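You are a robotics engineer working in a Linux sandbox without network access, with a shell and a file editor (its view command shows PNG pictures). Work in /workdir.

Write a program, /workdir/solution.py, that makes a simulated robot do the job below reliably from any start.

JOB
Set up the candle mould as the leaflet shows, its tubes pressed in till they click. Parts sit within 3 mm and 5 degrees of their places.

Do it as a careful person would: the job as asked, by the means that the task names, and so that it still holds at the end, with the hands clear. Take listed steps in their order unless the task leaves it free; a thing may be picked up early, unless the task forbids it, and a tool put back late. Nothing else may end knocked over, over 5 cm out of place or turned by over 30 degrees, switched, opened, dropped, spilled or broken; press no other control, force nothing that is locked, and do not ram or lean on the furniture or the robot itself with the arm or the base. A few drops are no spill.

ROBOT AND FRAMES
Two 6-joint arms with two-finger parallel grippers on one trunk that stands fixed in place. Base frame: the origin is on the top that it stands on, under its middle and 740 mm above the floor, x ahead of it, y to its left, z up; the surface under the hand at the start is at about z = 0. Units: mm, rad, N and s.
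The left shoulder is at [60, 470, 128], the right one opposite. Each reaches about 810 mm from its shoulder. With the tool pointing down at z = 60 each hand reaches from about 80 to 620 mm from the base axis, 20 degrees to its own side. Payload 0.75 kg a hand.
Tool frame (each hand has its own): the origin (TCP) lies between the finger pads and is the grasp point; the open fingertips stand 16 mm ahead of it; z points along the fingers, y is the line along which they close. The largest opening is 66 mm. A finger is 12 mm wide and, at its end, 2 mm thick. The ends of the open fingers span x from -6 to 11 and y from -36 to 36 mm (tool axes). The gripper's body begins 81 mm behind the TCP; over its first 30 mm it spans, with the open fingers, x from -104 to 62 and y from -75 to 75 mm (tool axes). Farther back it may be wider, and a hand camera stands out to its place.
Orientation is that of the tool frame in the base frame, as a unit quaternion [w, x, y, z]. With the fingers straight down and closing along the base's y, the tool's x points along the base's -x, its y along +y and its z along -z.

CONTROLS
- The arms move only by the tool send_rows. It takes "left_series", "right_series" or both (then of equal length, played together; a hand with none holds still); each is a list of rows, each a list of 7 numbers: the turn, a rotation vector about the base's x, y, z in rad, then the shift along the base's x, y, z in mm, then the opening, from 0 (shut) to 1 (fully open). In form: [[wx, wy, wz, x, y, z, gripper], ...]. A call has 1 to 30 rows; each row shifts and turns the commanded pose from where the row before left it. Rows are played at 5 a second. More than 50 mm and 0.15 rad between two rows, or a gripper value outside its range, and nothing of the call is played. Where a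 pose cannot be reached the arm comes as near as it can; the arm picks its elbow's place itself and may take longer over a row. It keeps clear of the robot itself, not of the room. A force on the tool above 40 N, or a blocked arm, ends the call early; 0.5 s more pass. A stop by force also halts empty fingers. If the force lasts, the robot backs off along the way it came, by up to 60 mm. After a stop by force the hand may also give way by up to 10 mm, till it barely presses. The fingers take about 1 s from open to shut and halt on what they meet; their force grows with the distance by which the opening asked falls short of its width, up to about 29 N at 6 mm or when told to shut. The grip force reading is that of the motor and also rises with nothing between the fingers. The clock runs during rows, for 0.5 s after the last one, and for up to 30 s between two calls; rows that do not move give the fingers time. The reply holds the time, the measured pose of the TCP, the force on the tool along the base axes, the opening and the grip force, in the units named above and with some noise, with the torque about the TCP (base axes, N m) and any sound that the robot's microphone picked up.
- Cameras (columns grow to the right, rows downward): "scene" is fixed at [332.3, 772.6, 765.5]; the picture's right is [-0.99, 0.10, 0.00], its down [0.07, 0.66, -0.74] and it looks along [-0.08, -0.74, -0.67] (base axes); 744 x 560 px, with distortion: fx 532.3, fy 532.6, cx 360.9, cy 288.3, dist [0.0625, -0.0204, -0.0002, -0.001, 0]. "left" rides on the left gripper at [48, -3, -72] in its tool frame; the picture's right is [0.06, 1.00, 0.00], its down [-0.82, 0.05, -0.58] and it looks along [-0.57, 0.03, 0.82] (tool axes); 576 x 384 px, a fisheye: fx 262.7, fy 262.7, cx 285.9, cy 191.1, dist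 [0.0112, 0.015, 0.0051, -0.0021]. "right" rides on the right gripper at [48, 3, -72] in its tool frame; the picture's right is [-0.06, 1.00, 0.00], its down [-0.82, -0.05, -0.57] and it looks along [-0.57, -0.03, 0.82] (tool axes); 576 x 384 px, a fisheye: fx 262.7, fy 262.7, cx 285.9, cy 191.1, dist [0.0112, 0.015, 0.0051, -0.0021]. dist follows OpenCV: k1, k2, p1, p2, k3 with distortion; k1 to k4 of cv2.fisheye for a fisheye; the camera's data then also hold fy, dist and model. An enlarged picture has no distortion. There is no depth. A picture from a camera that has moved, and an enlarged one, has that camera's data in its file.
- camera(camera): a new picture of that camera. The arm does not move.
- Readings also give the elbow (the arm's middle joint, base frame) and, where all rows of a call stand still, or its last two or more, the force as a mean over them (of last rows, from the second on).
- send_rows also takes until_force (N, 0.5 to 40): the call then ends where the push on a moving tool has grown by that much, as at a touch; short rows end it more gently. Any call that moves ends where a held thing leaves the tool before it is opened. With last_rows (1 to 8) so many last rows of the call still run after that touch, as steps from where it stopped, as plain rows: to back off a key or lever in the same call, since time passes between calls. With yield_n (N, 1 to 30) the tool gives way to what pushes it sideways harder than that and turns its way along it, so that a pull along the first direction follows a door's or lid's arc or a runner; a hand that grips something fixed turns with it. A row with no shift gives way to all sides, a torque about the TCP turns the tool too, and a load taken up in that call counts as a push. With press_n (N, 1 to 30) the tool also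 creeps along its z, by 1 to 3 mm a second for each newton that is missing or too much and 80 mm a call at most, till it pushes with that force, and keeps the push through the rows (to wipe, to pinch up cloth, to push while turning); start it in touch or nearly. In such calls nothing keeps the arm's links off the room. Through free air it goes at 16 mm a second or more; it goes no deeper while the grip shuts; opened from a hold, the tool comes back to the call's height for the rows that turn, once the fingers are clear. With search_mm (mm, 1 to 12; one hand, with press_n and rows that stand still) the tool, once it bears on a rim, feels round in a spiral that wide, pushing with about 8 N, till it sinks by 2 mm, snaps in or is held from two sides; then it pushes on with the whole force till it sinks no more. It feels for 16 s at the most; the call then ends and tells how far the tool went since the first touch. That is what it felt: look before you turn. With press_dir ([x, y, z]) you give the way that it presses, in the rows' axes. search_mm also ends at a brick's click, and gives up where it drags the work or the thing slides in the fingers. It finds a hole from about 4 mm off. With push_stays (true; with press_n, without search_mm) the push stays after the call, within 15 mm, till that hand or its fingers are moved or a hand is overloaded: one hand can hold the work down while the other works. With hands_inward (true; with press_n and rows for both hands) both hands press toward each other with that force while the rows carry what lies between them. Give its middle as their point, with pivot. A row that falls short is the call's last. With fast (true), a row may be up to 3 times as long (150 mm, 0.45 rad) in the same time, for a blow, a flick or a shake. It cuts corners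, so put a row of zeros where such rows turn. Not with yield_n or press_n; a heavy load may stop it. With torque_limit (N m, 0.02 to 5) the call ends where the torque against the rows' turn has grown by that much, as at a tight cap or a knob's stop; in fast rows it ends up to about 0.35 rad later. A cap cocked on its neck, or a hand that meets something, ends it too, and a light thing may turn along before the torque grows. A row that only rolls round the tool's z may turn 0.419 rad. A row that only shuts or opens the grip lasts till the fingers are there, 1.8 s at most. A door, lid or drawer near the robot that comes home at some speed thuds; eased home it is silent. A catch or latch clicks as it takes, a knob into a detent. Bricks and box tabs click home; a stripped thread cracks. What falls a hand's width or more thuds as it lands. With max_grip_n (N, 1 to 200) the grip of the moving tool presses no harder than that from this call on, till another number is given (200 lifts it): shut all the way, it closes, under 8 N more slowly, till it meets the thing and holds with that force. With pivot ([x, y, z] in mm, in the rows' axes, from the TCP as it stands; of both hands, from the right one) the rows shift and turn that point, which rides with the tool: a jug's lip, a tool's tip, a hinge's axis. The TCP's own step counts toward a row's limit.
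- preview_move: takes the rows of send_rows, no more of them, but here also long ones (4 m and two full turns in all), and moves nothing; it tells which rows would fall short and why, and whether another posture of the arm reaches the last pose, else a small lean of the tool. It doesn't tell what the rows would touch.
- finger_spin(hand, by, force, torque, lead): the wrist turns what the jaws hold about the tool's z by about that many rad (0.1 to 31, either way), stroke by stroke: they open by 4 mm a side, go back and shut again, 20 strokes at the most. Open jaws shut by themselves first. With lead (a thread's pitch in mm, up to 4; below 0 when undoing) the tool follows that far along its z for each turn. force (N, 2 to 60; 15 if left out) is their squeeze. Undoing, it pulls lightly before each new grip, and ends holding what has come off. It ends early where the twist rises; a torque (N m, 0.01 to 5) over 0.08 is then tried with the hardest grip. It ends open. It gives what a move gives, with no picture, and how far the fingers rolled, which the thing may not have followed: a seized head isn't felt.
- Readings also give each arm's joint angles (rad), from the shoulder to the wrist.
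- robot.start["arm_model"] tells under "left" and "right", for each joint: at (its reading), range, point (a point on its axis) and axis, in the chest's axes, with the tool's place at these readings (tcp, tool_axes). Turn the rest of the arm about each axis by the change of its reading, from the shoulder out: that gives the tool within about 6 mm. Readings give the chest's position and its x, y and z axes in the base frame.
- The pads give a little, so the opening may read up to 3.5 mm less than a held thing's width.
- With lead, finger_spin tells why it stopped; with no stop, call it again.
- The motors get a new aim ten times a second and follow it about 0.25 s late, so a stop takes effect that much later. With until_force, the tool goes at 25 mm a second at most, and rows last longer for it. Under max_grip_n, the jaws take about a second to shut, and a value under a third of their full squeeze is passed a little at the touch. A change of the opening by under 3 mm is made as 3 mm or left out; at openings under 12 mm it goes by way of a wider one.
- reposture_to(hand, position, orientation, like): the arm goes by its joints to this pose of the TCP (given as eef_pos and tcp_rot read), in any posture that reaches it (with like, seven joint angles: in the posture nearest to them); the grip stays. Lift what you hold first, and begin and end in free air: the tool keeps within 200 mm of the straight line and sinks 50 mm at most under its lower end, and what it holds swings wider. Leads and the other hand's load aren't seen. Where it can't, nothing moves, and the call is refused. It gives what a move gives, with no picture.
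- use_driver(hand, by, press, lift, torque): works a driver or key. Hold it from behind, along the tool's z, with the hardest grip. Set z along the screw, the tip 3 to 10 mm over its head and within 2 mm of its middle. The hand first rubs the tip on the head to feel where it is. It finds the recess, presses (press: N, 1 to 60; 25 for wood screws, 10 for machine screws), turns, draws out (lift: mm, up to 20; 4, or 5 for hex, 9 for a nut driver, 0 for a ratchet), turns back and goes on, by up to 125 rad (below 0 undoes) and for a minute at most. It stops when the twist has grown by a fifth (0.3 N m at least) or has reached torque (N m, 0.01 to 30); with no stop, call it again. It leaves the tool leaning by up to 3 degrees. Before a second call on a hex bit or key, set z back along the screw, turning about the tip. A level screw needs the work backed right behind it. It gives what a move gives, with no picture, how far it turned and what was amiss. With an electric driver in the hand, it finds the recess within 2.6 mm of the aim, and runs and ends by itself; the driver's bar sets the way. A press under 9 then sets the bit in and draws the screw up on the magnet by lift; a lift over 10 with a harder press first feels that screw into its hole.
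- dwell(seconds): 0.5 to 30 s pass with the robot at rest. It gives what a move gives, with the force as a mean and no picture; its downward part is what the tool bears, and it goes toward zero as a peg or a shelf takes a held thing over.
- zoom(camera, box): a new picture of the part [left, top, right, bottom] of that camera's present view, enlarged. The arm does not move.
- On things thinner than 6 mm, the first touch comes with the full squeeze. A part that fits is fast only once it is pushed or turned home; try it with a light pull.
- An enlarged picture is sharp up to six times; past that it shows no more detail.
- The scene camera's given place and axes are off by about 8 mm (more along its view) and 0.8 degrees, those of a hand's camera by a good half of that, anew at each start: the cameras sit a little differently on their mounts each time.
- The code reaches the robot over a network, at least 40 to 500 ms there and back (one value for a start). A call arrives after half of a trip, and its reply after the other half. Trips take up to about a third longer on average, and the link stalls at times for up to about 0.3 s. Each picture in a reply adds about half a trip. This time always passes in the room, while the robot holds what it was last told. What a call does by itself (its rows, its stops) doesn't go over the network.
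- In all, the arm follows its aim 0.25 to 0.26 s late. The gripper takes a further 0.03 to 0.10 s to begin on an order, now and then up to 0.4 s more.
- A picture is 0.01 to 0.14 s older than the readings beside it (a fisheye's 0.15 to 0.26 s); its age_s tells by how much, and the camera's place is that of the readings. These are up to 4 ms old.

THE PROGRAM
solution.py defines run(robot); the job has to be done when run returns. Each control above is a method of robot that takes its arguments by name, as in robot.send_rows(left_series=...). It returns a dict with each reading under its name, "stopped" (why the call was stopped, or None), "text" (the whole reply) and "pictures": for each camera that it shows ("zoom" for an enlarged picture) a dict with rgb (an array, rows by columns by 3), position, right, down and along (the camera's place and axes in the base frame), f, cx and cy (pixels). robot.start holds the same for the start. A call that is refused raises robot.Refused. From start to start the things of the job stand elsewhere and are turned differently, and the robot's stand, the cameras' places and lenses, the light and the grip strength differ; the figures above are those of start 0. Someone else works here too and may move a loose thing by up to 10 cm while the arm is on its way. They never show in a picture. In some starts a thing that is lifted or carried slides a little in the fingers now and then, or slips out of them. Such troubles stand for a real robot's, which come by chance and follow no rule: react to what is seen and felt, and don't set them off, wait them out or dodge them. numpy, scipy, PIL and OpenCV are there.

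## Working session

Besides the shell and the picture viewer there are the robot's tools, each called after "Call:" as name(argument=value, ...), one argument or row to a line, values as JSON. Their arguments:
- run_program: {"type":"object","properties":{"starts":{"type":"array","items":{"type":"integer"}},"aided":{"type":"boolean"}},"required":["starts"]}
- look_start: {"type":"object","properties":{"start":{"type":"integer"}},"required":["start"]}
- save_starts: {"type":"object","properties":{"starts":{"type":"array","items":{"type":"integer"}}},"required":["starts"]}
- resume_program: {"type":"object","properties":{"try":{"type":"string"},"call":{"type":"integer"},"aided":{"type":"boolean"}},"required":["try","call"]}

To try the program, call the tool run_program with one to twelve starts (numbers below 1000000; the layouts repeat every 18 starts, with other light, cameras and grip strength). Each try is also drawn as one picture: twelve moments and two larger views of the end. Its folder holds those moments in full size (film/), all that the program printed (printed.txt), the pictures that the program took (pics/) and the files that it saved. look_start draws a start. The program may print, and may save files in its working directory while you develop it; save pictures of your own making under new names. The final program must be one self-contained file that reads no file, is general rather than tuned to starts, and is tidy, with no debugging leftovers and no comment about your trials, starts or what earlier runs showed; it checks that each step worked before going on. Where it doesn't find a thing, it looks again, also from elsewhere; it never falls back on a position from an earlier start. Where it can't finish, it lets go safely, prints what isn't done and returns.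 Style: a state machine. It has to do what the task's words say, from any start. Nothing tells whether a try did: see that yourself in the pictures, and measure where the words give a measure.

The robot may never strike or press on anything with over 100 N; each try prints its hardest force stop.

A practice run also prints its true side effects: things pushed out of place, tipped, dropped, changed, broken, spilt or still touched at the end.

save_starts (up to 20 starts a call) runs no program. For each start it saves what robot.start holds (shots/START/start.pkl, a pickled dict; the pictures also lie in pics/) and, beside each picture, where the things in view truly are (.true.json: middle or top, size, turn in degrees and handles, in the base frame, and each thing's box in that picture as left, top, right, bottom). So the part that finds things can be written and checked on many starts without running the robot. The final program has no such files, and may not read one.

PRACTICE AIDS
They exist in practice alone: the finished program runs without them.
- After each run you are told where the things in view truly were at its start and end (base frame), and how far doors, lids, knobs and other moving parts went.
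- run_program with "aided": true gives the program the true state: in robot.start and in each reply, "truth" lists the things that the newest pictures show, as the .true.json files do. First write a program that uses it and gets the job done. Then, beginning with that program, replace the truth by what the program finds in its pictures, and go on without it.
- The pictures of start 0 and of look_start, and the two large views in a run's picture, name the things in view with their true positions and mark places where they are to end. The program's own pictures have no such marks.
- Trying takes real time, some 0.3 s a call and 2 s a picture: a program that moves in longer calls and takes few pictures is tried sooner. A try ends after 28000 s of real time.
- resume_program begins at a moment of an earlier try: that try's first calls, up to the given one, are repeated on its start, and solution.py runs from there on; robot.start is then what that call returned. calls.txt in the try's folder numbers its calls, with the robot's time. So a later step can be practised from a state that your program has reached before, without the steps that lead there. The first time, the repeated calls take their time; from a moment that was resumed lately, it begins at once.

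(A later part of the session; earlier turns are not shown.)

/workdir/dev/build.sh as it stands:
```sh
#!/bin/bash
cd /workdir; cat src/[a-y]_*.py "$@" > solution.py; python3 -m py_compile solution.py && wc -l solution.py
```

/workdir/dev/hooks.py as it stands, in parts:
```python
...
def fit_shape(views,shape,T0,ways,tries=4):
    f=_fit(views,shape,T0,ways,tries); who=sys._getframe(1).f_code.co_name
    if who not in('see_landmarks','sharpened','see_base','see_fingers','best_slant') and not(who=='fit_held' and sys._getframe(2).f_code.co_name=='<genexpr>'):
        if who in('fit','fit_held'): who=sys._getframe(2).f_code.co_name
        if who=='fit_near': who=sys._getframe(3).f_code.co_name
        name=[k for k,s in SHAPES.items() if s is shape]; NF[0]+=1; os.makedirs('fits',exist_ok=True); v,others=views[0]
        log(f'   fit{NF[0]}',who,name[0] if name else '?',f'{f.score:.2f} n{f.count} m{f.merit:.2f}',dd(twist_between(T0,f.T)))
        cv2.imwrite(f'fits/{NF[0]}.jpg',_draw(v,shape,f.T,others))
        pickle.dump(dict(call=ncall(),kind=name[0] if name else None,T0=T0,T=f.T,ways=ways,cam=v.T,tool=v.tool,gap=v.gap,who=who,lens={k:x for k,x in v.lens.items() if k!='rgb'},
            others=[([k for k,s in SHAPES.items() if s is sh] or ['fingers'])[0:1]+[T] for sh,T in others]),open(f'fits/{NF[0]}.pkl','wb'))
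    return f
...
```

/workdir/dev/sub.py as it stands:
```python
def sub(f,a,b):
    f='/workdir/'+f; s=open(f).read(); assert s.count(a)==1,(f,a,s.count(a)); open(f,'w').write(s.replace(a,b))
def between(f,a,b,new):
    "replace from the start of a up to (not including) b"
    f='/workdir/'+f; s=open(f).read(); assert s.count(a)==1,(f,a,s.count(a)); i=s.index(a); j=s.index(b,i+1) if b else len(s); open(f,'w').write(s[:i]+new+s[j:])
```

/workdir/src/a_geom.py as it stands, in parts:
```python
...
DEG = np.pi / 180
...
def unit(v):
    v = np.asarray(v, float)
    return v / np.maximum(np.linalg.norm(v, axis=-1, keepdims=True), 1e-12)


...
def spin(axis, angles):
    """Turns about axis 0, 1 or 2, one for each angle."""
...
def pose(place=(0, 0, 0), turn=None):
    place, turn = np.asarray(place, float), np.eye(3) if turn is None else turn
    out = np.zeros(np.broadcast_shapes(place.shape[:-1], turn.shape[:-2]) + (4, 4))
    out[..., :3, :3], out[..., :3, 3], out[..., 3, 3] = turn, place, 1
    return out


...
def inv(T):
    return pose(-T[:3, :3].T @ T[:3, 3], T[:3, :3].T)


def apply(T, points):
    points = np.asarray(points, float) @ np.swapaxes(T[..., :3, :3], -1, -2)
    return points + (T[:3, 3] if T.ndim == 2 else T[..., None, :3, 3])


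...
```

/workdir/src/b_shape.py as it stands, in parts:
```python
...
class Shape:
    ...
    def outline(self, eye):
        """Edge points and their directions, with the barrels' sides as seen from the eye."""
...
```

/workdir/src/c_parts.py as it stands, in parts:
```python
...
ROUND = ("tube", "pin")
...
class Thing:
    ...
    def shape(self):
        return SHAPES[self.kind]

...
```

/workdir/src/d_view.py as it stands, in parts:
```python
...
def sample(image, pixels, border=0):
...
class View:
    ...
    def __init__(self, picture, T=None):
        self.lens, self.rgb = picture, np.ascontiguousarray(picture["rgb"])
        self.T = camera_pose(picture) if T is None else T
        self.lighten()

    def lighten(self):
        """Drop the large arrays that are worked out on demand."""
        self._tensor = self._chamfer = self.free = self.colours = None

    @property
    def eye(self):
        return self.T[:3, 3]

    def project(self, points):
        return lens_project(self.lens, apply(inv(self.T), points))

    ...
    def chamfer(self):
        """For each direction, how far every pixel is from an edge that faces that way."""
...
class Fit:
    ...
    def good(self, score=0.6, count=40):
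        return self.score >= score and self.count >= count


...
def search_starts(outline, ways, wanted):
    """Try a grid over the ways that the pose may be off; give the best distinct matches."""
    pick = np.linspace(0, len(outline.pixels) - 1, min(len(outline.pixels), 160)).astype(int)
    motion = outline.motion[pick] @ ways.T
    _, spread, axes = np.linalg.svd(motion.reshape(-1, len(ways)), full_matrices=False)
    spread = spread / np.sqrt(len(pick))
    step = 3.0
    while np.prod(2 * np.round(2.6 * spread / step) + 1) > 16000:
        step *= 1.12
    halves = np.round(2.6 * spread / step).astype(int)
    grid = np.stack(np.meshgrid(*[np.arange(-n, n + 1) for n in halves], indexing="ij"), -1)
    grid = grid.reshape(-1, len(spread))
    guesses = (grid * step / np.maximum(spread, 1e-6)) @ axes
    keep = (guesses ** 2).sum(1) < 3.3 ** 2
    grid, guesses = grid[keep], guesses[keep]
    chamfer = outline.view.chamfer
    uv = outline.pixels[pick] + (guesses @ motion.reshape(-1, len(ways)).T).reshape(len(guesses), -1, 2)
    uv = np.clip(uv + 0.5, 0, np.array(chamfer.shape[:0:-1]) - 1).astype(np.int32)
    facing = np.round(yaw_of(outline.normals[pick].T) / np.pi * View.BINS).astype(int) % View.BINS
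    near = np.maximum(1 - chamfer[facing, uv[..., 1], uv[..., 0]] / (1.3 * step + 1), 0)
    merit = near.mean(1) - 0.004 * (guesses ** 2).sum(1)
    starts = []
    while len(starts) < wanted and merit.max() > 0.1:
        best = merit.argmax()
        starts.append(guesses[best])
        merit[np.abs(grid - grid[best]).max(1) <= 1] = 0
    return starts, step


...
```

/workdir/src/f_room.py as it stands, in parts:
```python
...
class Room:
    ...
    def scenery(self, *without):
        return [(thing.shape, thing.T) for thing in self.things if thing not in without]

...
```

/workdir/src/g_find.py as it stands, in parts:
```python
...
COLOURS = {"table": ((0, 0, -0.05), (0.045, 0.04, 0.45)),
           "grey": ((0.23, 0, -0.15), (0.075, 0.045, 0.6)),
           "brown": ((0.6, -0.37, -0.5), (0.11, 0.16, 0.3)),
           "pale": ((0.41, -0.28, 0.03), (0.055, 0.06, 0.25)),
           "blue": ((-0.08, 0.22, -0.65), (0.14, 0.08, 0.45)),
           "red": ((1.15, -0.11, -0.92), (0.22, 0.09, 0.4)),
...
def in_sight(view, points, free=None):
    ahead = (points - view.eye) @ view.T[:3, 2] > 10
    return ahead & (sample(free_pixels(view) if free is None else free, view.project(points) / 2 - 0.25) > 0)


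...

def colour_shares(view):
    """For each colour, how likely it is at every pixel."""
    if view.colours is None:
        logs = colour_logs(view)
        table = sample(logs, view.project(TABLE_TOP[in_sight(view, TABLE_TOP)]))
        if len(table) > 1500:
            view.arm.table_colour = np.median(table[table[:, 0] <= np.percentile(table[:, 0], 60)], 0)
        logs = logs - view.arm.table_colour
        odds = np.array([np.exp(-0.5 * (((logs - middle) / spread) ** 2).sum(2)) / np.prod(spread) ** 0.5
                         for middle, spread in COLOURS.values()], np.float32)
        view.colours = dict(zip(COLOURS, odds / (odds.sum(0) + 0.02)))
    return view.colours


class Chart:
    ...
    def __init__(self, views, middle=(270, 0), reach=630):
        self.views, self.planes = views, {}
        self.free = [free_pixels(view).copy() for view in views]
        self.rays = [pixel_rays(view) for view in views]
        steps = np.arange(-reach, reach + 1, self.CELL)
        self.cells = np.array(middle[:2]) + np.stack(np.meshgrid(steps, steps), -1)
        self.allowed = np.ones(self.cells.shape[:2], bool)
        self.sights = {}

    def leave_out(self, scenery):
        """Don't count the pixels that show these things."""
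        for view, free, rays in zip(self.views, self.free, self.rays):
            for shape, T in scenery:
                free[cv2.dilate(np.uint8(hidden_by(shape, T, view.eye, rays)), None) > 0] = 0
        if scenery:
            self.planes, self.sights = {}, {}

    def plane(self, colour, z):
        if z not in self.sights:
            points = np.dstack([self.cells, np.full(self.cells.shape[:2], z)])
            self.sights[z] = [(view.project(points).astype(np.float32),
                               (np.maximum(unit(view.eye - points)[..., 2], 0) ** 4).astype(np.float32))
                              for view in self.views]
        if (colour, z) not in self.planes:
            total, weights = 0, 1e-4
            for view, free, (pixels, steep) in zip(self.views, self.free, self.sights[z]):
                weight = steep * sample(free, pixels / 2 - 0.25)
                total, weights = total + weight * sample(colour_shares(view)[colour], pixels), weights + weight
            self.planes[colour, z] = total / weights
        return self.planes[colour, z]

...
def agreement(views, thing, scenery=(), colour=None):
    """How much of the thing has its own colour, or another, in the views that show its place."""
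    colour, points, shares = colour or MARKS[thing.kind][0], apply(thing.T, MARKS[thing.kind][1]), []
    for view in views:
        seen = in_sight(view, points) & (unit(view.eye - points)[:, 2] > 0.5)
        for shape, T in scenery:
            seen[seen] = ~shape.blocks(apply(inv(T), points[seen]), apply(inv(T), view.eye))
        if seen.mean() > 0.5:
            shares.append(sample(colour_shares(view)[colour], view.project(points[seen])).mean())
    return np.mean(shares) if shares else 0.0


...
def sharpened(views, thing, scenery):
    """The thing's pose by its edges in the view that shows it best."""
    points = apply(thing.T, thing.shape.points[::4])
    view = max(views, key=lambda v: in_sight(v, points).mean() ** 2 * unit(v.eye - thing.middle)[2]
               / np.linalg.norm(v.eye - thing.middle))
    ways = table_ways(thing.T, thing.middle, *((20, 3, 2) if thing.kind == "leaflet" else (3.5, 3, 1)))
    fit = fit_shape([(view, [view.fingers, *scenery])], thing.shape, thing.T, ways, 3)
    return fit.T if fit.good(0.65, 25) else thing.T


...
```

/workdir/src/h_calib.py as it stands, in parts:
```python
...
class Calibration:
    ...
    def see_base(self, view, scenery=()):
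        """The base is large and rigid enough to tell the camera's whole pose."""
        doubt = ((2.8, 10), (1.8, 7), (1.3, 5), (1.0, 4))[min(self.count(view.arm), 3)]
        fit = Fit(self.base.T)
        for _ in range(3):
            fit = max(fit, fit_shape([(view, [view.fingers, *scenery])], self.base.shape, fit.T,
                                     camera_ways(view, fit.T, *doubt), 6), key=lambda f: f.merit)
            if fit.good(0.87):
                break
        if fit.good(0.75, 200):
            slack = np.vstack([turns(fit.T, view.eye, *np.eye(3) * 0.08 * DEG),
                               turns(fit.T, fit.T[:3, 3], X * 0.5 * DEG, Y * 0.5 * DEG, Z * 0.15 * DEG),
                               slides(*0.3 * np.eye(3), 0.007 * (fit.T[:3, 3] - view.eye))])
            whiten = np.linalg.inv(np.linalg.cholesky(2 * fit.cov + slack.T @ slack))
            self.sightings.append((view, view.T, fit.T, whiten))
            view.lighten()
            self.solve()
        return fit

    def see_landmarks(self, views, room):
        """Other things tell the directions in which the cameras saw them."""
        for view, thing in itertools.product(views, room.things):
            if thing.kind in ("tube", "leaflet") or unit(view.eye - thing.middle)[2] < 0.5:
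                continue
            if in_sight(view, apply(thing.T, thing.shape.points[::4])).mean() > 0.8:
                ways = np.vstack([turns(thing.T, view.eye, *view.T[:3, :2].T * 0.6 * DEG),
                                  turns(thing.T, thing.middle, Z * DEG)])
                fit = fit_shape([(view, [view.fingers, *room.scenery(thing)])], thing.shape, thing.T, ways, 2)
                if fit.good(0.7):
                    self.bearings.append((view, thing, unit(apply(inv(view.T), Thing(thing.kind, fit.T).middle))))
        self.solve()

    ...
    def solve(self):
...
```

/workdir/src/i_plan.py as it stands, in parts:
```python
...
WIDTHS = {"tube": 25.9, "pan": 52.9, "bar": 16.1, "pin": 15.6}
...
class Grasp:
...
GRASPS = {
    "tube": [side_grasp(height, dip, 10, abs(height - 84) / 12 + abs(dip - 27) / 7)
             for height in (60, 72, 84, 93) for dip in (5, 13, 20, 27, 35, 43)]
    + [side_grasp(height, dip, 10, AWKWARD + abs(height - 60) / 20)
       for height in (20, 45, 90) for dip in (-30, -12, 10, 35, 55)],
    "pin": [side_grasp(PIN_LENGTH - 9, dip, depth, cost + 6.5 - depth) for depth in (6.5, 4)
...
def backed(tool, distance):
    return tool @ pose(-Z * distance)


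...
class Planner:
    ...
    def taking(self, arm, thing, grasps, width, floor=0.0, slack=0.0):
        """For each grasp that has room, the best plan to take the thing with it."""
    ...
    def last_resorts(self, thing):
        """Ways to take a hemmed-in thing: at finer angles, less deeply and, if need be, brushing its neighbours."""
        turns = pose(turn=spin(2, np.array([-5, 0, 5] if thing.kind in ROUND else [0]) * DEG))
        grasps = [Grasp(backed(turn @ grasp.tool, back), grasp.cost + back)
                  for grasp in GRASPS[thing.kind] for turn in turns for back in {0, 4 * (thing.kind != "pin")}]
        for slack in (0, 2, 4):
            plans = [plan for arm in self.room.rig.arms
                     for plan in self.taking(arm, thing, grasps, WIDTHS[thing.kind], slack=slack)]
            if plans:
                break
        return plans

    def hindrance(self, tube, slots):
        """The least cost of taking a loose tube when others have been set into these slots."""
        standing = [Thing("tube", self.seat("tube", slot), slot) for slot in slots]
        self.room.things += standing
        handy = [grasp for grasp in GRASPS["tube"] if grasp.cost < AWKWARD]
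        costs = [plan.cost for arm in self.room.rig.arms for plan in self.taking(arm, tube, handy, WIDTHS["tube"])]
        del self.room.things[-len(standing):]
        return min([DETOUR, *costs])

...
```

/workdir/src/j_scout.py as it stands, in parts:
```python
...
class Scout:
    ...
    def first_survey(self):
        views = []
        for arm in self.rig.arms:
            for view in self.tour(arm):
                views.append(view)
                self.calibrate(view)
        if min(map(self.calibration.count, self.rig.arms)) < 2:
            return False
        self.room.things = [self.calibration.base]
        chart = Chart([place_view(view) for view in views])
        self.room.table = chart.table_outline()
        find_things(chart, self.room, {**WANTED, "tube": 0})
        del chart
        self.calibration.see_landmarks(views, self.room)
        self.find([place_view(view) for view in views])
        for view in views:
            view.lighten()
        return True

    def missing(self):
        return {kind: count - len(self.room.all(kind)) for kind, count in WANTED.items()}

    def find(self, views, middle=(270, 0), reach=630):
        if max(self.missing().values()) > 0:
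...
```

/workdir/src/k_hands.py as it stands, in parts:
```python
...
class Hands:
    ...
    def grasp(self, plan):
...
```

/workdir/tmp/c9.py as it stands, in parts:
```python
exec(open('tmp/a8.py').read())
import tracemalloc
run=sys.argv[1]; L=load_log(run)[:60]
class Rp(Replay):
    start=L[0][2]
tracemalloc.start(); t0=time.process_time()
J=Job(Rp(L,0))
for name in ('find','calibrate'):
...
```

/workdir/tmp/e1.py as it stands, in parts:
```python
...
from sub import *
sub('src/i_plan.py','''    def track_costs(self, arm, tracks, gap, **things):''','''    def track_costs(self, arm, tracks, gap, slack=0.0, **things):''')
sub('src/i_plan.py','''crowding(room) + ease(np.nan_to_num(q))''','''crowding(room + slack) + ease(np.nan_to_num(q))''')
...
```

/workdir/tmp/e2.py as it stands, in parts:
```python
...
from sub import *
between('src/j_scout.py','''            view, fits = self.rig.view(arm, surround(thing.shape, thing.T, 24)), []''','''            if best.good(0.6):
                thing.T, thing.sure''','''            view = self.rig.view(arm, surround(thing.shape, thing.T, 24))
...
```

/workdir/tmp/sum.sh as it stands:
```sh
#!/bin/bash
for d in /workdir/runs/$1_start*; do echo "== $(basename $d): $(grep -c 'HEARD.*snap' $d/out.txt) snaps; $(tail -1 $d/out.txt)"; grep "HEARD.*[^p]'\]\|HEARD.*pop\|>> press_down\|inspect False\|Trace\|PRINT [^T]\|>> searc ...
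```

```bash
cd /workdir && cat > tmp/e3.py <<'E'
import sys; sys.path.insert(0,'dev')
from sub import *
sub('src/d_view.py','''        self.lighten()

    def lighten(self):
        """Drop the large arrays that are worked out on demand."""
        self._tensor = self._chamfer = self.free = self.colours = None
''','''        self._tensor = self._chamfer = self.free = self.colours = None

    def lighten(self):
        """Drop the large maps of edges, which are worked out on demand."""
        self._tensor = self._chamfer = None
''')
sub('src/d_view.py','''    uv = outline.pixels[pick] + (guesses @ motion.reshape(-1, len(ways)).T).reshape(len(guesses), -1, 2)
    uv = np.clip(uv + 0.5, 0, np.array(chamfer.shape[:0:-1]) - 1).astype(np.int32)
''','''    uv = (np.float32(guesses) @ np.float32(motion).reshape(-1, len(ways)).T).reshape(len(guesses), -1, 2)
    uv += outline.pixels[pick] + 0.5
    uv = np.clip(uv, 0, np.float32(chamfer.shape[:0:-1]) - 1, out=uv).astype(np.int16)
''')
between('src/g_find.py','''def colour_shares(view):''','''    if view.colours is None:''','''def colour_share(view, colour, pixels):
    """How likely a colour is at these pixels."""
''')
sub('src/g_find.py','''        view.colours = dict(zip(COLOURS, odds / (odds.sum(0) + 0.02)))
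    return view.colours
''','''        view.colours = dict(zip(COLOURS, np.uint8(255 * odds / (odds.sum(0) + 0.02) + 0.5)))
    return sample(view.colours[colour], pixels) / np.float32(255)
''')
sub('src/g_find.py','''        self.sights = {}

''','''
''')
sub('src/g_find.py','''self.planes, self.sights = {}, {}''','''self.planes = {}''')
between('src/g_find.py','''        if z not in self.sights:''','''            self.planes[colour, z] = total / weights''','''        if (colour, z) not in self.planes:
            points, total, weights = np.insert(self.cells, 2, z, 2), 0, 1e-4
            for view, free in zip(self.views, self.free):
                pixels = view.project(points)
                weight = np.float32(np.maximum(unit(view.eye - points)[..., 2], 0) ** 4) * sample(free, pixels / 2 - 0.25)
                total, weights = total + weight * colour_share(view, colour, pixels), weights + weight
''')
sub('src/g_find.py','''sample(colour_shares(view)[colour], pixels)
        return total''','''colour_share(view, colour, pixels)
        return total''')
sub('src/g_find.py','''sample(colour_shares(view)[colour], view.project(points[seen])).mean()''','''colour_share(view, colour, view.project(points[seen])).mean()''')
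sub('src/g_find.py','''    return fit.T if fit.good(0.65, 25) else thing.T''','''    view.lighten()
    return fit.T if fit.good(0.65, 25) else thing.T''')
between('src/h_calib.py','''        for view, thing in itertools.product(views, room.things):''','''        self.solve()

    def unpack''','''        for view in views:
            for thing in room.things:
                if thing.kind in ("tube", "leaflet") or unit(view.eye - thing.middle)[2] < 0.5:
                    continue
                if in_sight(view, apply(thing.T, thing.shape.points[::4])).mean() > 0.8:
                    self.see_landmark(view, thing, room.scenery(thing))
            view.lighten()
''')
sub('src/h_calib.py','''    def see_landmarks(self, views, room):''','''    def see_landmark(self, view, thing, scenery):
        ways = np.vstack([turns(thing.T, view.eye, *view.T[:3, :2].T * 0.6 * DEG), turns(thing.T, thing.middle, Z * DEG)])
        fit = fit_shape([(view, [view.fingers, *scenery])], thing.shape, thing.T, ways, 2)
        if fit.good(0.7):
            self.bearings.append((view, thing, unit(apply(inv(view.T), Thing(thing.kind, fit.T).middle))))

    def see_landmarks(self, views, room):''')
sub('src/j_scout.py','''        for view in views:
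            view.lighten()
        return True''','''        return True''')
between('src/i_plan.py','''        turns = pose(turn=spin(2, np.array([-5, 0, 5]''','''    def hindrance(''','''        turns = pose(turn=spin(2, np.array([-5, 0, 5] if thing.kind in ROUND else [0]) * DEG))
        variants = [[Grasp(backed(turn @ grasp.tool, back), grasp.cost + back) for grasp in GRASPS[thing.kind]]
                    for turn in turns for back in ((0,) if thing.kind == "pin" else (0, 4))]
        for slack in (0, 2, 4):
            plans = [plan for arm in self.room.rig.arms for grasps in variants
                     for plan in self.taking(arm, thing, grasps, WIDTHS[thing.kind], slack=slack)]
            if plans:
                break
        return plans

''')
E
python3 tmp/e3.py; sed -i "s/'see_landmarks'/'see_landmark'/" dev/hooks.py; python3 tmp/c9.py 036_start135
```

```text
calibrate [3, 34]
find [42, 93]
survey [42, 42] 43
[('base', 312.0, -49.7), ('leaflet', 715.4, -123.8), ('pin block', 495.2, 124.1), ('pin', 526.0, 175.6), ('pin', 497.3, 122.5), ('pin', 468.9, 69.3), ('tube block', 282.2, 221.2), ('pan', 168.0, -116.4), ('bar', 305.6, -361.6), ('tube', 161.5, 140.0), ('tube', 371.5, 175.0), ('tube', 231.5, 45.5)]
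plans [42, 95]
last [42, 98]
```

```bash
cd /workdir && rm -rf runs/031_* runs/032_* runs/036_start{134,142,143,146,148} && dev/build.sh dev/hooks.py
```

```text
2517 solution.py
```

Call:
run_program(
  starts=[134,142,143,146,148,149,150,151,152,153],
)

```text
start 134: the program ran to its end; ended at 710 s after 360 calls; force stops 0; side effects: none; picture: runs/037_start134/film.png
truly, at the start (base frame, mm): pouring pan middle [332.0, -291.0, 13.0], turned 103.0 degrees; wick bar middle [122.0, -112.0, 9.0], turned -113.0 degrees; wick pin middle [359.0, 254.0, 79.0], turned -91.0 degrees; wick pin middle [358.0, 194.0, 79.0], turned -91.0 degrees; wick pin middle [358.0, 134.0, 79.0], turned -91.0 degrees; mould tube middle [181.0, 41.0, 14.0], turned -122.0 degrees; mould tube middle [468.0, 39.0, 14.0], turned -91.0 degrees; mould tube middle [481.0, 272.0, 14.0], turned -129.0 degrees; pin block middle [357.0, 195.0, 25.0], turned -91.0 degrees; tube block middle [280.0, 220.0, 11.0], turned -90.0 degrees; leaflet middle [677.0, 26.0, 133.0], turned -92.0 degrees
truly, at the end (base frame, mm): pouring pan middle [310.0, -50.0, 147.0], turned 90.0 degrees; wick bar middle [310.0, -49.0, 158.0], turned 90.0 degrees; wick pin middle [310.0, 11.0, 111.0], turned -61.0 degrees; wick pin middle [310.0, -48.0, 111.0], turned -44.0 degrees; wick pin middle [310.0, -109.0, 111.0], turned -32.0 degrees; mould tube middle [310.0, 10.0, 80.0], turned 58.0 degrees; mould tube middle [310.0, -110.0, 80.0], turned -31.0 degrees; mould tube middle [310.0, -50.0, 80.0], turned 91.0 degrees; tube block middle [280.0, 220.0, 11.0], turned -90.0 degrees; pin block middle [358.0, 195.0, 25.0], turned -91.0 degrees
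The candle mould is set up.

start 142: the program ran to its end; ended at 809 s after 365 calls; force stops 0; side effects: none; picture: runs/037_start142/film.png
truly, at the start (base frame, mm): pouring pan middle [331.0, 244.0, 13.0], turned 112.0 degrees; wick bar middle [-18.0, 169.0, 9.0], turned 10.0 degrees; wick pin middle [57.0, -302.0, 79.0], turned 106.0 degrees; wick pin middle [41.0, -245.0, 79.0], turned 106.0 degrees; wick pin middle [24.0, -187.0, 79.0], turned 106.0 degrees; mould tube middle [210.0, -83.0, 14.0], turned 156.0 degrees; mould tube middle [355.0, -256.0, 14.0], turned -87.0 degrees; mould tube middle [317.0, 32.0, 14.0], turned 105.0 degrees; tube block middle [170.0, -270.0, 11.0], turned 90.0 degrees; pin block middle [42.0, -245.0, 25.0], turned 106.0 degrees
truly, at the end (base frame, mm): pouring pan middle [140.0, 1.0, 147.0], turned 90.0 degrees; wick bar middle [141.0, 2.0, 158.0], turned 90.0 degrees; wick pin middle [141.0, 62.0, 111.0], turned 0.0 degrees; wick pin middle [141.0, 2.0, 111.0], turned 23.0 degrees; wick pin middle [140.0, -58.0, 111.0], turned 50.0 degrees; mould tube middle [140.0, -60.0, 80.0], turned -74.0 degrees; mould tube middle [140.0, 60.0, 80.0], turned 1.0 degrees; mould tube middle [140.0, 0.0, 80.0], turned -15.0 degrees; tube block middle [170.0, -270.0, 11.0], turned 90.0 degrees
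carry: stopped in row 6 (right hand): the held thing left the tool; the commanded pose is now the measured one
The candle mould is set up.

start 143: the program ran to its end; ended at 820 s after 414 calls; force stops 0; side effects: none; picture: runs/037_start143/film.png
truly, at the start (base frame, mm): pouring pan middle [190.0, -224.0, 13.0], turned 104.0 degrees; wick bar middle [432.0, -234.0, 9.0], turned -131.0 degrees; wick pin middle [470.0, 160.0, 79.0], turned -91.0 degrees; wick pin middle [469.0, 100.0, 79.0], turned -91.0 degrees; wick pin middle [468.0, 40.0, 79.0], turned -91.0 degrees; mould tube middle [401.0, 281.0, 14.0], turned 9.0 degrees; mould tube middle [209.0, 385.0, 14.0], turned -167.0 degrees; mould tube middle [382.0, -179.0, 14.0], turned 81.0 degrees; tube block middle [280.0, 220.0, 11.0], turned -90.0 degrees; pin block middle [468.0, 101.0, 25.0], turned -91.0 degrees; leaflet middle [666.0, 9.0, 133.0], turned -79.0 degrees
truly, at the end (base frame, mm): pouring pan middle [310.0, -50.0, 147.0], turned -90.0 degrees; wick bar middle [310.0, -50.0, 158.0], turned -90.0 degrees; wick pin middle [310.0, 10.0, 111.0], turned -62.0 degrees; wick pin middle [310.0, -109.0, 111.0], turned -75.0 degrees; wick pin middle [310.0, -50.0, 111.0], turned -77.0 degrees; mould tube middle [310.0, -50.0, 80.0], turned -17.0 degrees; mould tube middle [310.0, 10.0, 80.0], turned -50.0 degrees; mould tube middle [310.0, -110.0, 80.0], turned 179.0 degrees; tube block middle [280.0, 220.0, 11.0], turned -90.0 degrees
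take: stopped in row 9 (left hand): the held thing left the tool; the commanded pose is now the measured one
take: stopped in row 7 (right hand): the held thing left the tool; the commanded pose is now the measured one
The candle mould is set up.

start 146: the program ran to its end; ended at 1012 s after 460 calls; force stops 0; side effects: none; picture: runs/037_start146/film.png
truly, at the start (base frame, mm): pouring pan middle [194.0, -308.0, 13.0], turned 135.0 degrees; wick bar middle [438.0, -158.0, 9.0], turned -161.0 degrees; wick pin middle [536.0, 261.0, 79.0], turned -99.0 degrees; wick pin middle [526.0, 201.0, 79.0], turned -99.0 degrees; wick pin middle [517.0, 142.0, 79.0], turned -99.0 degrees; mould tube middle [418.0, 178.0, 14.0], turned -110.0 degrees; mould tube middle [281.0, 491.0, 14.0], turned 47.0 degrees; mould tube middle [381.0, 284.0, 14.0], turned 167.0 degrees; tube block middle [280.0, 320.0, 11.0], turned -90.0 degrees; pin block middle [525.0, 202.0, 25.0], turned -99.0 degrees; leaflet middle [700.0, 19.0, 133.0], turned -93.0 degrees
truly, at the end (base frame, mm): pouring pan middle [310.0, 50.0, 147.0], turned -90.0 degrees; wick bar middle [310.0, 49.0, 158.0], turned -90.0 degrees; wick pin middle [310.0, 109.0, 111.0], turned -38.0 degrees; wick pin middle [310.0, 49.0, 111.0], turned -62.0 degrees; wick pin middle [309.0, -11.0, 111.0], turned -69.0 degrees; mould tube middle [310.0, -10.0, 80.0], turned -26.0 degrees; mould tube middle [310.0, 110.0, 80.0], turned 22.0 degrees; mould tube middle [310.0, 50.0, 80.0], turned -11.0 degrees; tube block middle [280.0, 320.0, 11.0], turned -90.0 degrees; pin block middle [525.0, 202.0, 25.0], turned -99.0 degrees
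take: the tube is not under the hand
carry: stopped in row 5 (left hand): the held thing left the tool; the commanded pose is now the measured one
carry: stopped in row 5 (left hand): the held thing left the tool; the commanded pose is now the measured one
take: stopped in row 5 (right hand): the held thing left the tool; the commanded pose is now the measured one
The candle mould is set up.

start 148: the program ran to its end; ended at 971 s after 418 calls; force stops 0; side effects: none; picture: runs/037_start148/film.png
truly, at the start (base frame, mm): pouring pan middle [198.0, -256.0, 13.0], turned 122.0 degrees; wick bar middle [387.0, -409.0, 9.0], turned 123.0 degrees; wick pin middle [387.0, 245.0, 79.0], turned -102.0 degrees; wick pin middle [374.0, 186.0, 79.0], turned -102.0 degrees; wick pin middle [362.0, 127.0, 79.0], turned -102.0 degrees; mould tube middle [148.0, -32.0, 14.0], turned -66.0 degrees; mould tube middle [253.0, 402.0, 14.0], turned 21.0 degrees; mould tube middle [243.0, -46.0, 14.0], turned -10.0 degrees; tube block middle [280.0, 220.0, 11.0], turned -90.0 degrees; pin block middle [373.0, 187.0, 25.0], turned -102.0 degrees; leaflet middle [568.0, -71.0, 133.0], turned -98.0 degrees
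truly, at the end (base frame, mm): pouring pan middle [311.0, -50.0, 147.0], turned -90.0 degrees; wick bar middle [311.0, -51.0, 158.0], turned 90.0 degrees; wick pin middle [312.0, 9.0, 111.0], turned -82.0 degrees; wick pin middle [311.0, -52.0, 111.0], turned -35.0 degrees; wick pin middle [312.0, -111.0, 111.0], turned -53.0 degrees; mould tube middle [310.0, 10.0, 80.0], turned 76.0 degrees; mould tube middle [310.0, -50.0, 80.0], turned 88.0 degrees; mould tube middle [310.0, -110.0, 80.0], turned -179.0 degrees; tube block middle [280.0, 220.0, 11.0], turned -90.0 degrees; pin block middle [373.0, 187.0, 25.0], turned -102.0 degrees
press_down: the arm falls short of a pose
The candle mould is set up.

start 149: the program ran to its end; ended at 788 s after 381 calls; force stops 0; side effects: none; picture: runs/037_start149/film.png
truly, at the start (base frame, mm): pouring pan middle [492.0, -353.0, 13.0], turned 157.0 degrees; wick bar middle [391.0, -218.0, 9.0], turned 167.0 degrees; wick pin middle [359.0, 306.0, 79.0], turned -67.0 degrees; wick pin middle [383.0, 251.0, 79.0], turned -67.0 degrees; wick pin middle [406.0, 196.0, 79.0], turned -67.0 degrees; mould tube middle [325.0, 101.0, 14.0], turned -83.0 degrees; mould tube middle [164.0, -2.0, 14.0], turned -53.0 degrees; mould tube middle [185.0, 186.0, 14.0], turned 163.0 degrees; tube block middle [280.0, 220.0, 11.0], turned -90.0 degrees; pin block middle [381.0, 251.0, 25.0], turned -67.0 degrees; leaflet middle [667.0, -29.0, 133.0], turned -77.0 degrees
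truly, at the end (base frame, mm): pouring pan middle [311.0, -50.0, 147.0], turned 90.0 degrees; wick bar middle [312.0, -49.0, 158.0], turned 90.0 degrees; wick pin middle [311.0, -49.0, 111.0], turned -49.0 degrees; wick pin middle [311.0, 11.0, 111.0], turned -170.0 degrees; wick pin middle [312.0, -109.0, 111.0], turned -105.0 degrees; mould tube middle [310.0, 10.0, 80.0], turned 170.0 degrees; mould tube middle [310.0, -110.0, 80.0], turned 179.0 degrees; mould tube middle [310.0, -50.0, 80.0], turned 90.0 degrees; pin block middle [381.0, 252.0, 25.0], turned -66.0 degrees; tube block middle [280.0, 221.0, 11.0], turned -90.0 degrees
take: the tube is not under the hand
The candle mould is set up.

start 150: the program ran to its end; ended at 905 s after 415 calls; force stops 0; side effects: none; picture: runs/037_start150/film.png
truly, at the start (base frame, mm): pouring pan middle [152.0, -255.0, 13.0], turned -11.0 degrees; wick bar middle [334.0, -180.0, 9.0], turned 130.0 degrees; wick pin middle [424.0, 238.0, 79.0], turned -81.0 degrees; wick pin middle [434.0, 179.0, 79.0], turned -81.0 degrees; wick pin middle [443.0, 120.0, 79.0], turned -81.0 degrees; mould tube middle [246.0, 104.0, 60.0], turned 52.0 degrees; mould tube middle [214.0, 35.0, 14.0], turned -35.0 degrees; mould tube middle [214.0, -71.0, 14.0], turned -3.0 degrees; pin block middle [432.0, 180.0, 25.0], turned -81.0 degrees; tube block middle [280.0, 320.0, 11.0], turned -90.0 degrees; leaflet middle [669.0, 22.0, 133.0], turned -85.0 degrees
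truly, at the end (base frame, mm): pouring pan middle [311.0, 50.0, 147.0], turned -90.0 degrees; wick bar middle [312.0, 50.0, 158.0], turned 90.0 degrees; wick pin middle [312.0, 49.0, 111.0], turned -34.0 degrees; wick pin middle [312.0, 110.0, 111.0], turned -43.0 degrees; wick pin middle [312.0, -10.0, 111.0], turned -78.0 degrees; mould tube middle [310.0, 50.0, 80.0], turned -40.0 degrees; mould tube middle [310.0, 110.0, 80.0], turned 58.0 degrees; mould tube middle [310.0, -10.0, 80.0], turned -150.0 degrees; tube block middle [280.0, 320.0, 11.0], turned -90.0 degrees; pin block middle [432.0, 180.0, 25.0], turned -81.0 degrees
The candle mould is set up.

start 151: the program ran to its end; ended at 773 s after 371 calls; force stops 0; side effects: none; picture: runs/037_start151/film.png
truly, at the start (base frame, mm): pouring pan middle [183.0, -248.0, 13.0], turned -74.0 degrees; wick bar middle [156.0, 9.0, 9.0], turned -23.0 degrees; wick pin middle [509.0, 315.0, 79.0], turned -113.0 degrees; wick pin middle [485.0, 260.0, 79.0], turned -113.0 degrees; wick pin middle [462.0, 205.0, 79.0], turned -113.0 degrees; mould tube middle [369.0, 496.0, 14.0], turned 141.0 degrees; mould tube middle [300.0, 187.0, 14.0], turned 94.0 degrees; mould tube middle [129.0, 315.0, 14.0], turned -52.0 degrees; pin block middle [484.0, 261.0, 25.0], turned -113.0 degrees; tube block middle [280.0, 320.0, 11.0], turned -90.0 degrees; leaflet middle [693.0, -52.0, 133.0], turned -95.0 degrees
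truly, at the end (base frame, mm): pouring pan middle [311.0, 49.0, 147.0], turned 90.0 degrees; wick bar middle [311.0, 50.0, 158.0], turned -90.0 degrees; wick pin middle [311.0, 49.0, 111.0], turned -116.0 degrees; wick pin middle [311.0, 110.0, 111.0], turned -106.0 degrees; wick pin middle [311.0, -10.0, 111.0], turned -1.0 degrees; mould tube middle [310.0, 50.0, 80.0], turned -27.0 degrees; mould tube middle [310.0, -10.0, 80.0], turned -44.0 degrees; mould tube middle [310.0, 110.0, 80.0], turned -14.0 degrees; tube block middle [280.0, 320.0, 11.0], turned -90.0 degrees; pin block middle [484.0, 261.0, 25.0], turned -112.0 degrees
carry: stopped in row 5 (right hand): the held thing left the tool; the commanded pose is now the measured one
take: stopped in row 5 (right hand): the held thing left the tool; the commanded pose is now the measured one
The candle mould is set up.

start 152: the program ran to its end; ended at 890 s after 386 calls; force stops 0; side effects: none; picture: runs/037_start152/film.png
truly, at the start (base frame, mm): pouring pan middle [332.0, -290.0, 13.0], turned 103.0 degrees; wick bar middle [122.0, -112.0, 9.0], turned -113.0 degrees; wick pin middle [359.0, 254.0, 79.0], turned -91.0 degrees; wick pin middle [358.0, 194.0, 79.0], turned -91.0 degrees; wick pin middle [358.0, 134.0, 79.0], turned -91.0 degrees; mould tube middle [181.0, 41.0, 14.0], turned -122.0 degrees; mould tube middle [468.0, 40.0, 14.0], turned -91.0 degrees; mould tube middle [481.0, 272.0, 14.0], turned -129.0 degrees; pin block middle [357.0, 195.0, 25.0], turned -91.0 degrees; tube block middle [280.0, 220.0, 11.0], turned -90.0 degrees; leaflet middle [677.0, 26.0, 133.0], turned -92.0 degrees
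truly, at the end (base frame, mm): pouring pan middle [310.0, -50.0, 147.0], turned 90.0 degrees; wick bar middle [311.0, -50.0, 158.0], turned 90.0 degrees; wick pin middle [310.0, -50.0, 111.0], turned -64.0 degrees; wick pin middle [310.0, 9.0, 111.0], turned -43.0 degrees; wick pin middle [311.0, -110.0, 111.0], turned -33.0 degrees; mould tube middle [310.0, 10.0, 80.0], turned 59.0 degrees; mould tube middle [310.0, -110.0, 80.0], turned -27.0 degrees; mould tube middle [310.0, -50.0, 80.0], turned 73.0 degrees; tube block middle [280.0, 220.0, 11.0], turned -90.0 degrees; pin block middle [356.0, 195.0, 25.0], turned -91.0 degrees
carry: stopped in row 7 (right hand): the held thing left the tool; the commanded pose is now the measured one
The candle mould is set up.

start 153: the program ran to its end; ended at 841 s after 414 calls; force stops 0; side effects: none; picture: runs/037_start153/film.png
truly, at the start (base frame, mm): pouring pan middle [165.0, -116.0, 13.0], turned 78.0 degrees; wick bar middle [303.0, -361.0, 9.0], turned 17.0 degrees; wick pin middle [522.0, 175.0, 79.0], turned -118.0 degrees; wick pin middle [494.0, 122.0, 79.0], turned -118.0 degrees; wick pin middle [465.0, 69.0, 79.0], turned -118.0 degrees; mould tube middle [160.0, 140.0, 14.0], turned 169.0 degrees; mould tube middle [231.0, 47.0, 14.0], turned -50.0 degrees; mould tube middle [369.0, 174.0, 14.0], turned 163.0 degrees; tube block middle [280.0, 220.0, 11.0], turned -90.0 degrees; pin block middle [493.0, 123.0, 25.0], turned -118.0 degrees; leaflet middle [711.0, -124.0, 133.0], turned -91.0 degrees
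truly, at the end (base frame, mm): pouring pan middle [311.0, -49.0, 147.0], turned -90.0 degrees; wick bar middle [311.0, -49.0, 158.0], turned -90.0 degrees; wick pin middle [312.0, -49.0, 111.0], turned 171.0 degrees; wick pin middle [311.0, 11.0, 111.0], turned 180.0 degrees; wick pin middle [311.0, -109.0, 111.0], turned -105.0 degrees; mould tube middle [310.0, -110.0, 80.0], turned 72.0 degrees; mould tube middle [310.0, -50.0, 80.0], turned 59.0 degrees; mould tube middle [310.0, 10.0, 80.0], turned 2.0 degrees; tube block middle [280.0, 220.0, 11.0], turned -90.0 degrees
The candle mould is set up.
```

```bash
cd /workdir && cp -r src bak/src_037 && ls && ls src dev && tmp/sum.sh 037 | head -80
```

```text
__pycache__
bak
dev
pics
runs
shots
solution.py
src
start0
tmp
dev:
__pycache__
build.sh
cam0.py
dv.py
e1.py
hooks.py
kin0.py
rec.py
sub.py
x1.py
x2.py
x3.py
x4.py
x5.py
x6.py
x7.py
x8.py

src:
a_geom.py
b_shape.py
c_parts.py
d_view.py
e_arm.py
f_room.py
g_find.py
h_calib.py
i_plan.py
j_scout.py
k_hands.py
m_job.py
== 037_start134: 3 snaps; [360] END real 722 cpu 107 MB 236
[80]    HEARD ['heard: snap'] play ['push', 'push', 'press_held', 'press', 'g']
[118]    HEARD ['heard: snap'] play ['push', 'push', 'press_held', 'press', 'g']
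[159]    HEARD ['heard: snap'] play ['push', 'push', 'press_held', 'press', 'g']
== 037_start142: 3 snaps; [365] END real 763 cpu 111 MB 263
[81]    HEARD ['heard: snap'] play ['push', 'push', 'press_held', 'press', 'g']
[114]    HEARD ['heard: snap'] play ['push', 'push', 'press_held', 'press', 'g']
[135] PRINT carry: stopped in row 6 (right hand): the held thing left the tool; the commanded pose is now the measured one
[143] >> search 342s c2 
[174]    HEARD ['heard: snap'] play ['push', 'push', 'press_held', 'press', 'g']
== 037_start143: 3 snaps; [414] END real 780 cpu 119 MB 225
[79]    HEARD ['heard: snap'] play ['push', 'push', 'press_held', 'press', 'g']
[110]    HEARD ['heard: snap'] play ['push', 'push', 'press_held', 'press', 'g']
[127] >> put_down 283s c2 
[145] PRINT take: stopped in row 9 (left hand): the held thing left the tool; the commanded pose is now the measured one
[154] >> search 344s c2 
[190]    HEARD ['heard: snap'] play ['push', 'push', 'press_held', 'press', 'g']
[241] PRINT take: stopped in row 7 (right hand): the held thing left the tool; the commanded pose is now the measured one
[248] >> search 530s c3 
[410]    inspect False pan [-0.3 -0.2  0.1 -2.2 -0.7  4.1]
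== 037_start146: 3 snaps; [460] END real 876 cpu 133 MB 213
[87]    HEARD ['heard: snap'] play ['push', 'push', 'press_held', 'press', 'g']
[98] PRINT take: the tube is not under the hand
[99] >> search 247s c1 
[137]    HEARD ['heard: snap'] play ['push', 'push', 'press_held', 'press', 'g']
[154] PRINT carry: stopped in row 5 (left hand): the held thing left the tool; the commanded pose is now the measured one
[163] >> search 381s c2 
[181] PRINT carry: stopped in row 5 (left hand): the held thing left the tool; the commanded pose is now the measured one
[190] >> search 439s c2 
[219]    HEARD ['heard: snap'] play ['push', 'push', 'press_held', 'press', 'g']
[278] PRINT take: stopped in row 5 (right hand): the held thing left the tool; the commanded pose is now the measured one
[287] >> search 658s c3 
[454]    inspect False pin 
== 037_start148: 3 snaps; [418] END real 835 cpu 116 MB 232
[88] >> press_down 252s c0 
[102]    HEARD ['heard: snap'] play ['push', 'push', 'bear_down', 'press_down', 'g']
[146] >> press_down 372s c1 
[148] PRINT press_down: the arm falls short of a pose
[152] >> press_down 389s c1 
[173] >> press_down 431s c1 
[191]    HEARD ['heard: snap'] play ['push', 'push', 'bear_down', 'press_down', 'g']
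[230] >> press_down 554s c2 
[244]    HEARD ['heard: snap'] play ['push', 'push', 'bear_down', 'press_down', 'g']
== 037_start149: 3 snaps; [381] END real 750 cpu 124 MB 253
[58] PRINT take: the tube is not under the hand
[59] >> search 162s c0 
[102]    HEARD ['heard: snap'] play ['push', 'push', 'press_held', 'press', 'g']
[137] >> press_down 325s c1 
[153]    HEARD ['heard: snap'] play ['push', 'push', 'bear_down', 'press_down', 'g']
[185]    HEARD ['heard: snap'] play ['push', 'push', 'press_held', 'press', 'g']
== 037_start150: 3 snaps; [415] END real 793 cpu 130 MB 239
[85] >> press_down 233s c0 
[101]    HEARD ['heard: snap'] play ['push', 'push', 'bear_down', 'press_down', 'g']
[140] >> press_down 362s c1 
[156]    HEARD ['heard: snap'] play ['push', 'push', 'bear_down', 'press_down', 'g']
[202] >> press_down 485s c2 
[215]    HEARD ['heard: snap'] play ['push', 'push', 'bear_down', 'press_down', 'g']
== 037_start151: 3 snaps; [371] END real 750 cpu 119 MB 228
[75]    HEARD ['heard: snap'] play ['push', 'push', 'press_held', 'press', 'g']
[111]    HEARD ['heard: snap'] play ['push', 'push', 'press_held', 'press', 'g']
[138]    HEARD ['heard: snap'] play ['push', 'push', 'press_held', 'press', 'g']
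[158] PRINT carry: stopped in row 5 (right hand): the held thing left the tool; the commanded pose is now the measured one
[168] >> search 377s c3 
[182] PRINT take: stopped in row 5 (right hand): the held thing left the tool; the commanded pose is now the measured one
[191] >> search 429s c3 
[365]    inspect False pin 
== 037_start152: 3 snaps; [386] END real 802 cpu 117 MB 235
[82]    HEARD ['heard: snap'] play ['push', 'push', 'press_held', 'press', 'g']
[115]    HEARD ['heard: snap'] play ['push', 'push', 'press_held', 'press', 'g']
[152]    HEARD ['heard: snap'] play ['push', 'push', 'press_held', 'press', 'g']
[174]    HEARD ['heard: thud'] play ['follow', 'travel', 'go', 'go_above', 'carry']
[174] PRINT carry: stopped in row 7 (right hand): the held thing left the tool; the commanded pose is now the measured one
[182] >> search 454s c3 
== 037_start153: 3 snaps; [414] END real 778 cpu 108 MB 230
[84] >> press_down 209s c0 
[100]    HEARD ['heard: snap'] play ['push', 'push', 'bear_down', 'press_down', 'g']
[135]    HEARD ['heard: snap'] play ['push', 'push', 'press_held', 'press', 'g']
[179] >> press_down 394s c2 
[195]    HEARD ['heard: snap'] play ['push', 'push', 'bear_down', 'press_down', 'g']
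```

```bash
cd /workdir && cat dev/build.sh && cat tmp/sum.sh && ls -d */ && ls tries 2>/dev/null | head
```

```text
#!/bin/bash
cd /workdir; cat src/[a-y]_*.py "$@" > solution.py; python3 -m py_compile solution.py && wc -l solution.py
#!/bin/bash
for d in /workdir/runs/$1_start*; do echo "== $(basename $d): $(grep -c 'HEARD.*snap' $d/out.txt) snaps; $(tail -1 $d/out.txt)"; grep "HEARD.*[^p]'\]\|HEARD.*pop\|>> press_down\|inspect False\|Trace\|PRINT [^T]\|>> search\|>> put_down\|lowered False" $d/out.txt | cut -c1-${2:-140}; done
__pycache__/
bak/
dev/
pics/
runs/
shots/
src/
start0/
tmp/
```

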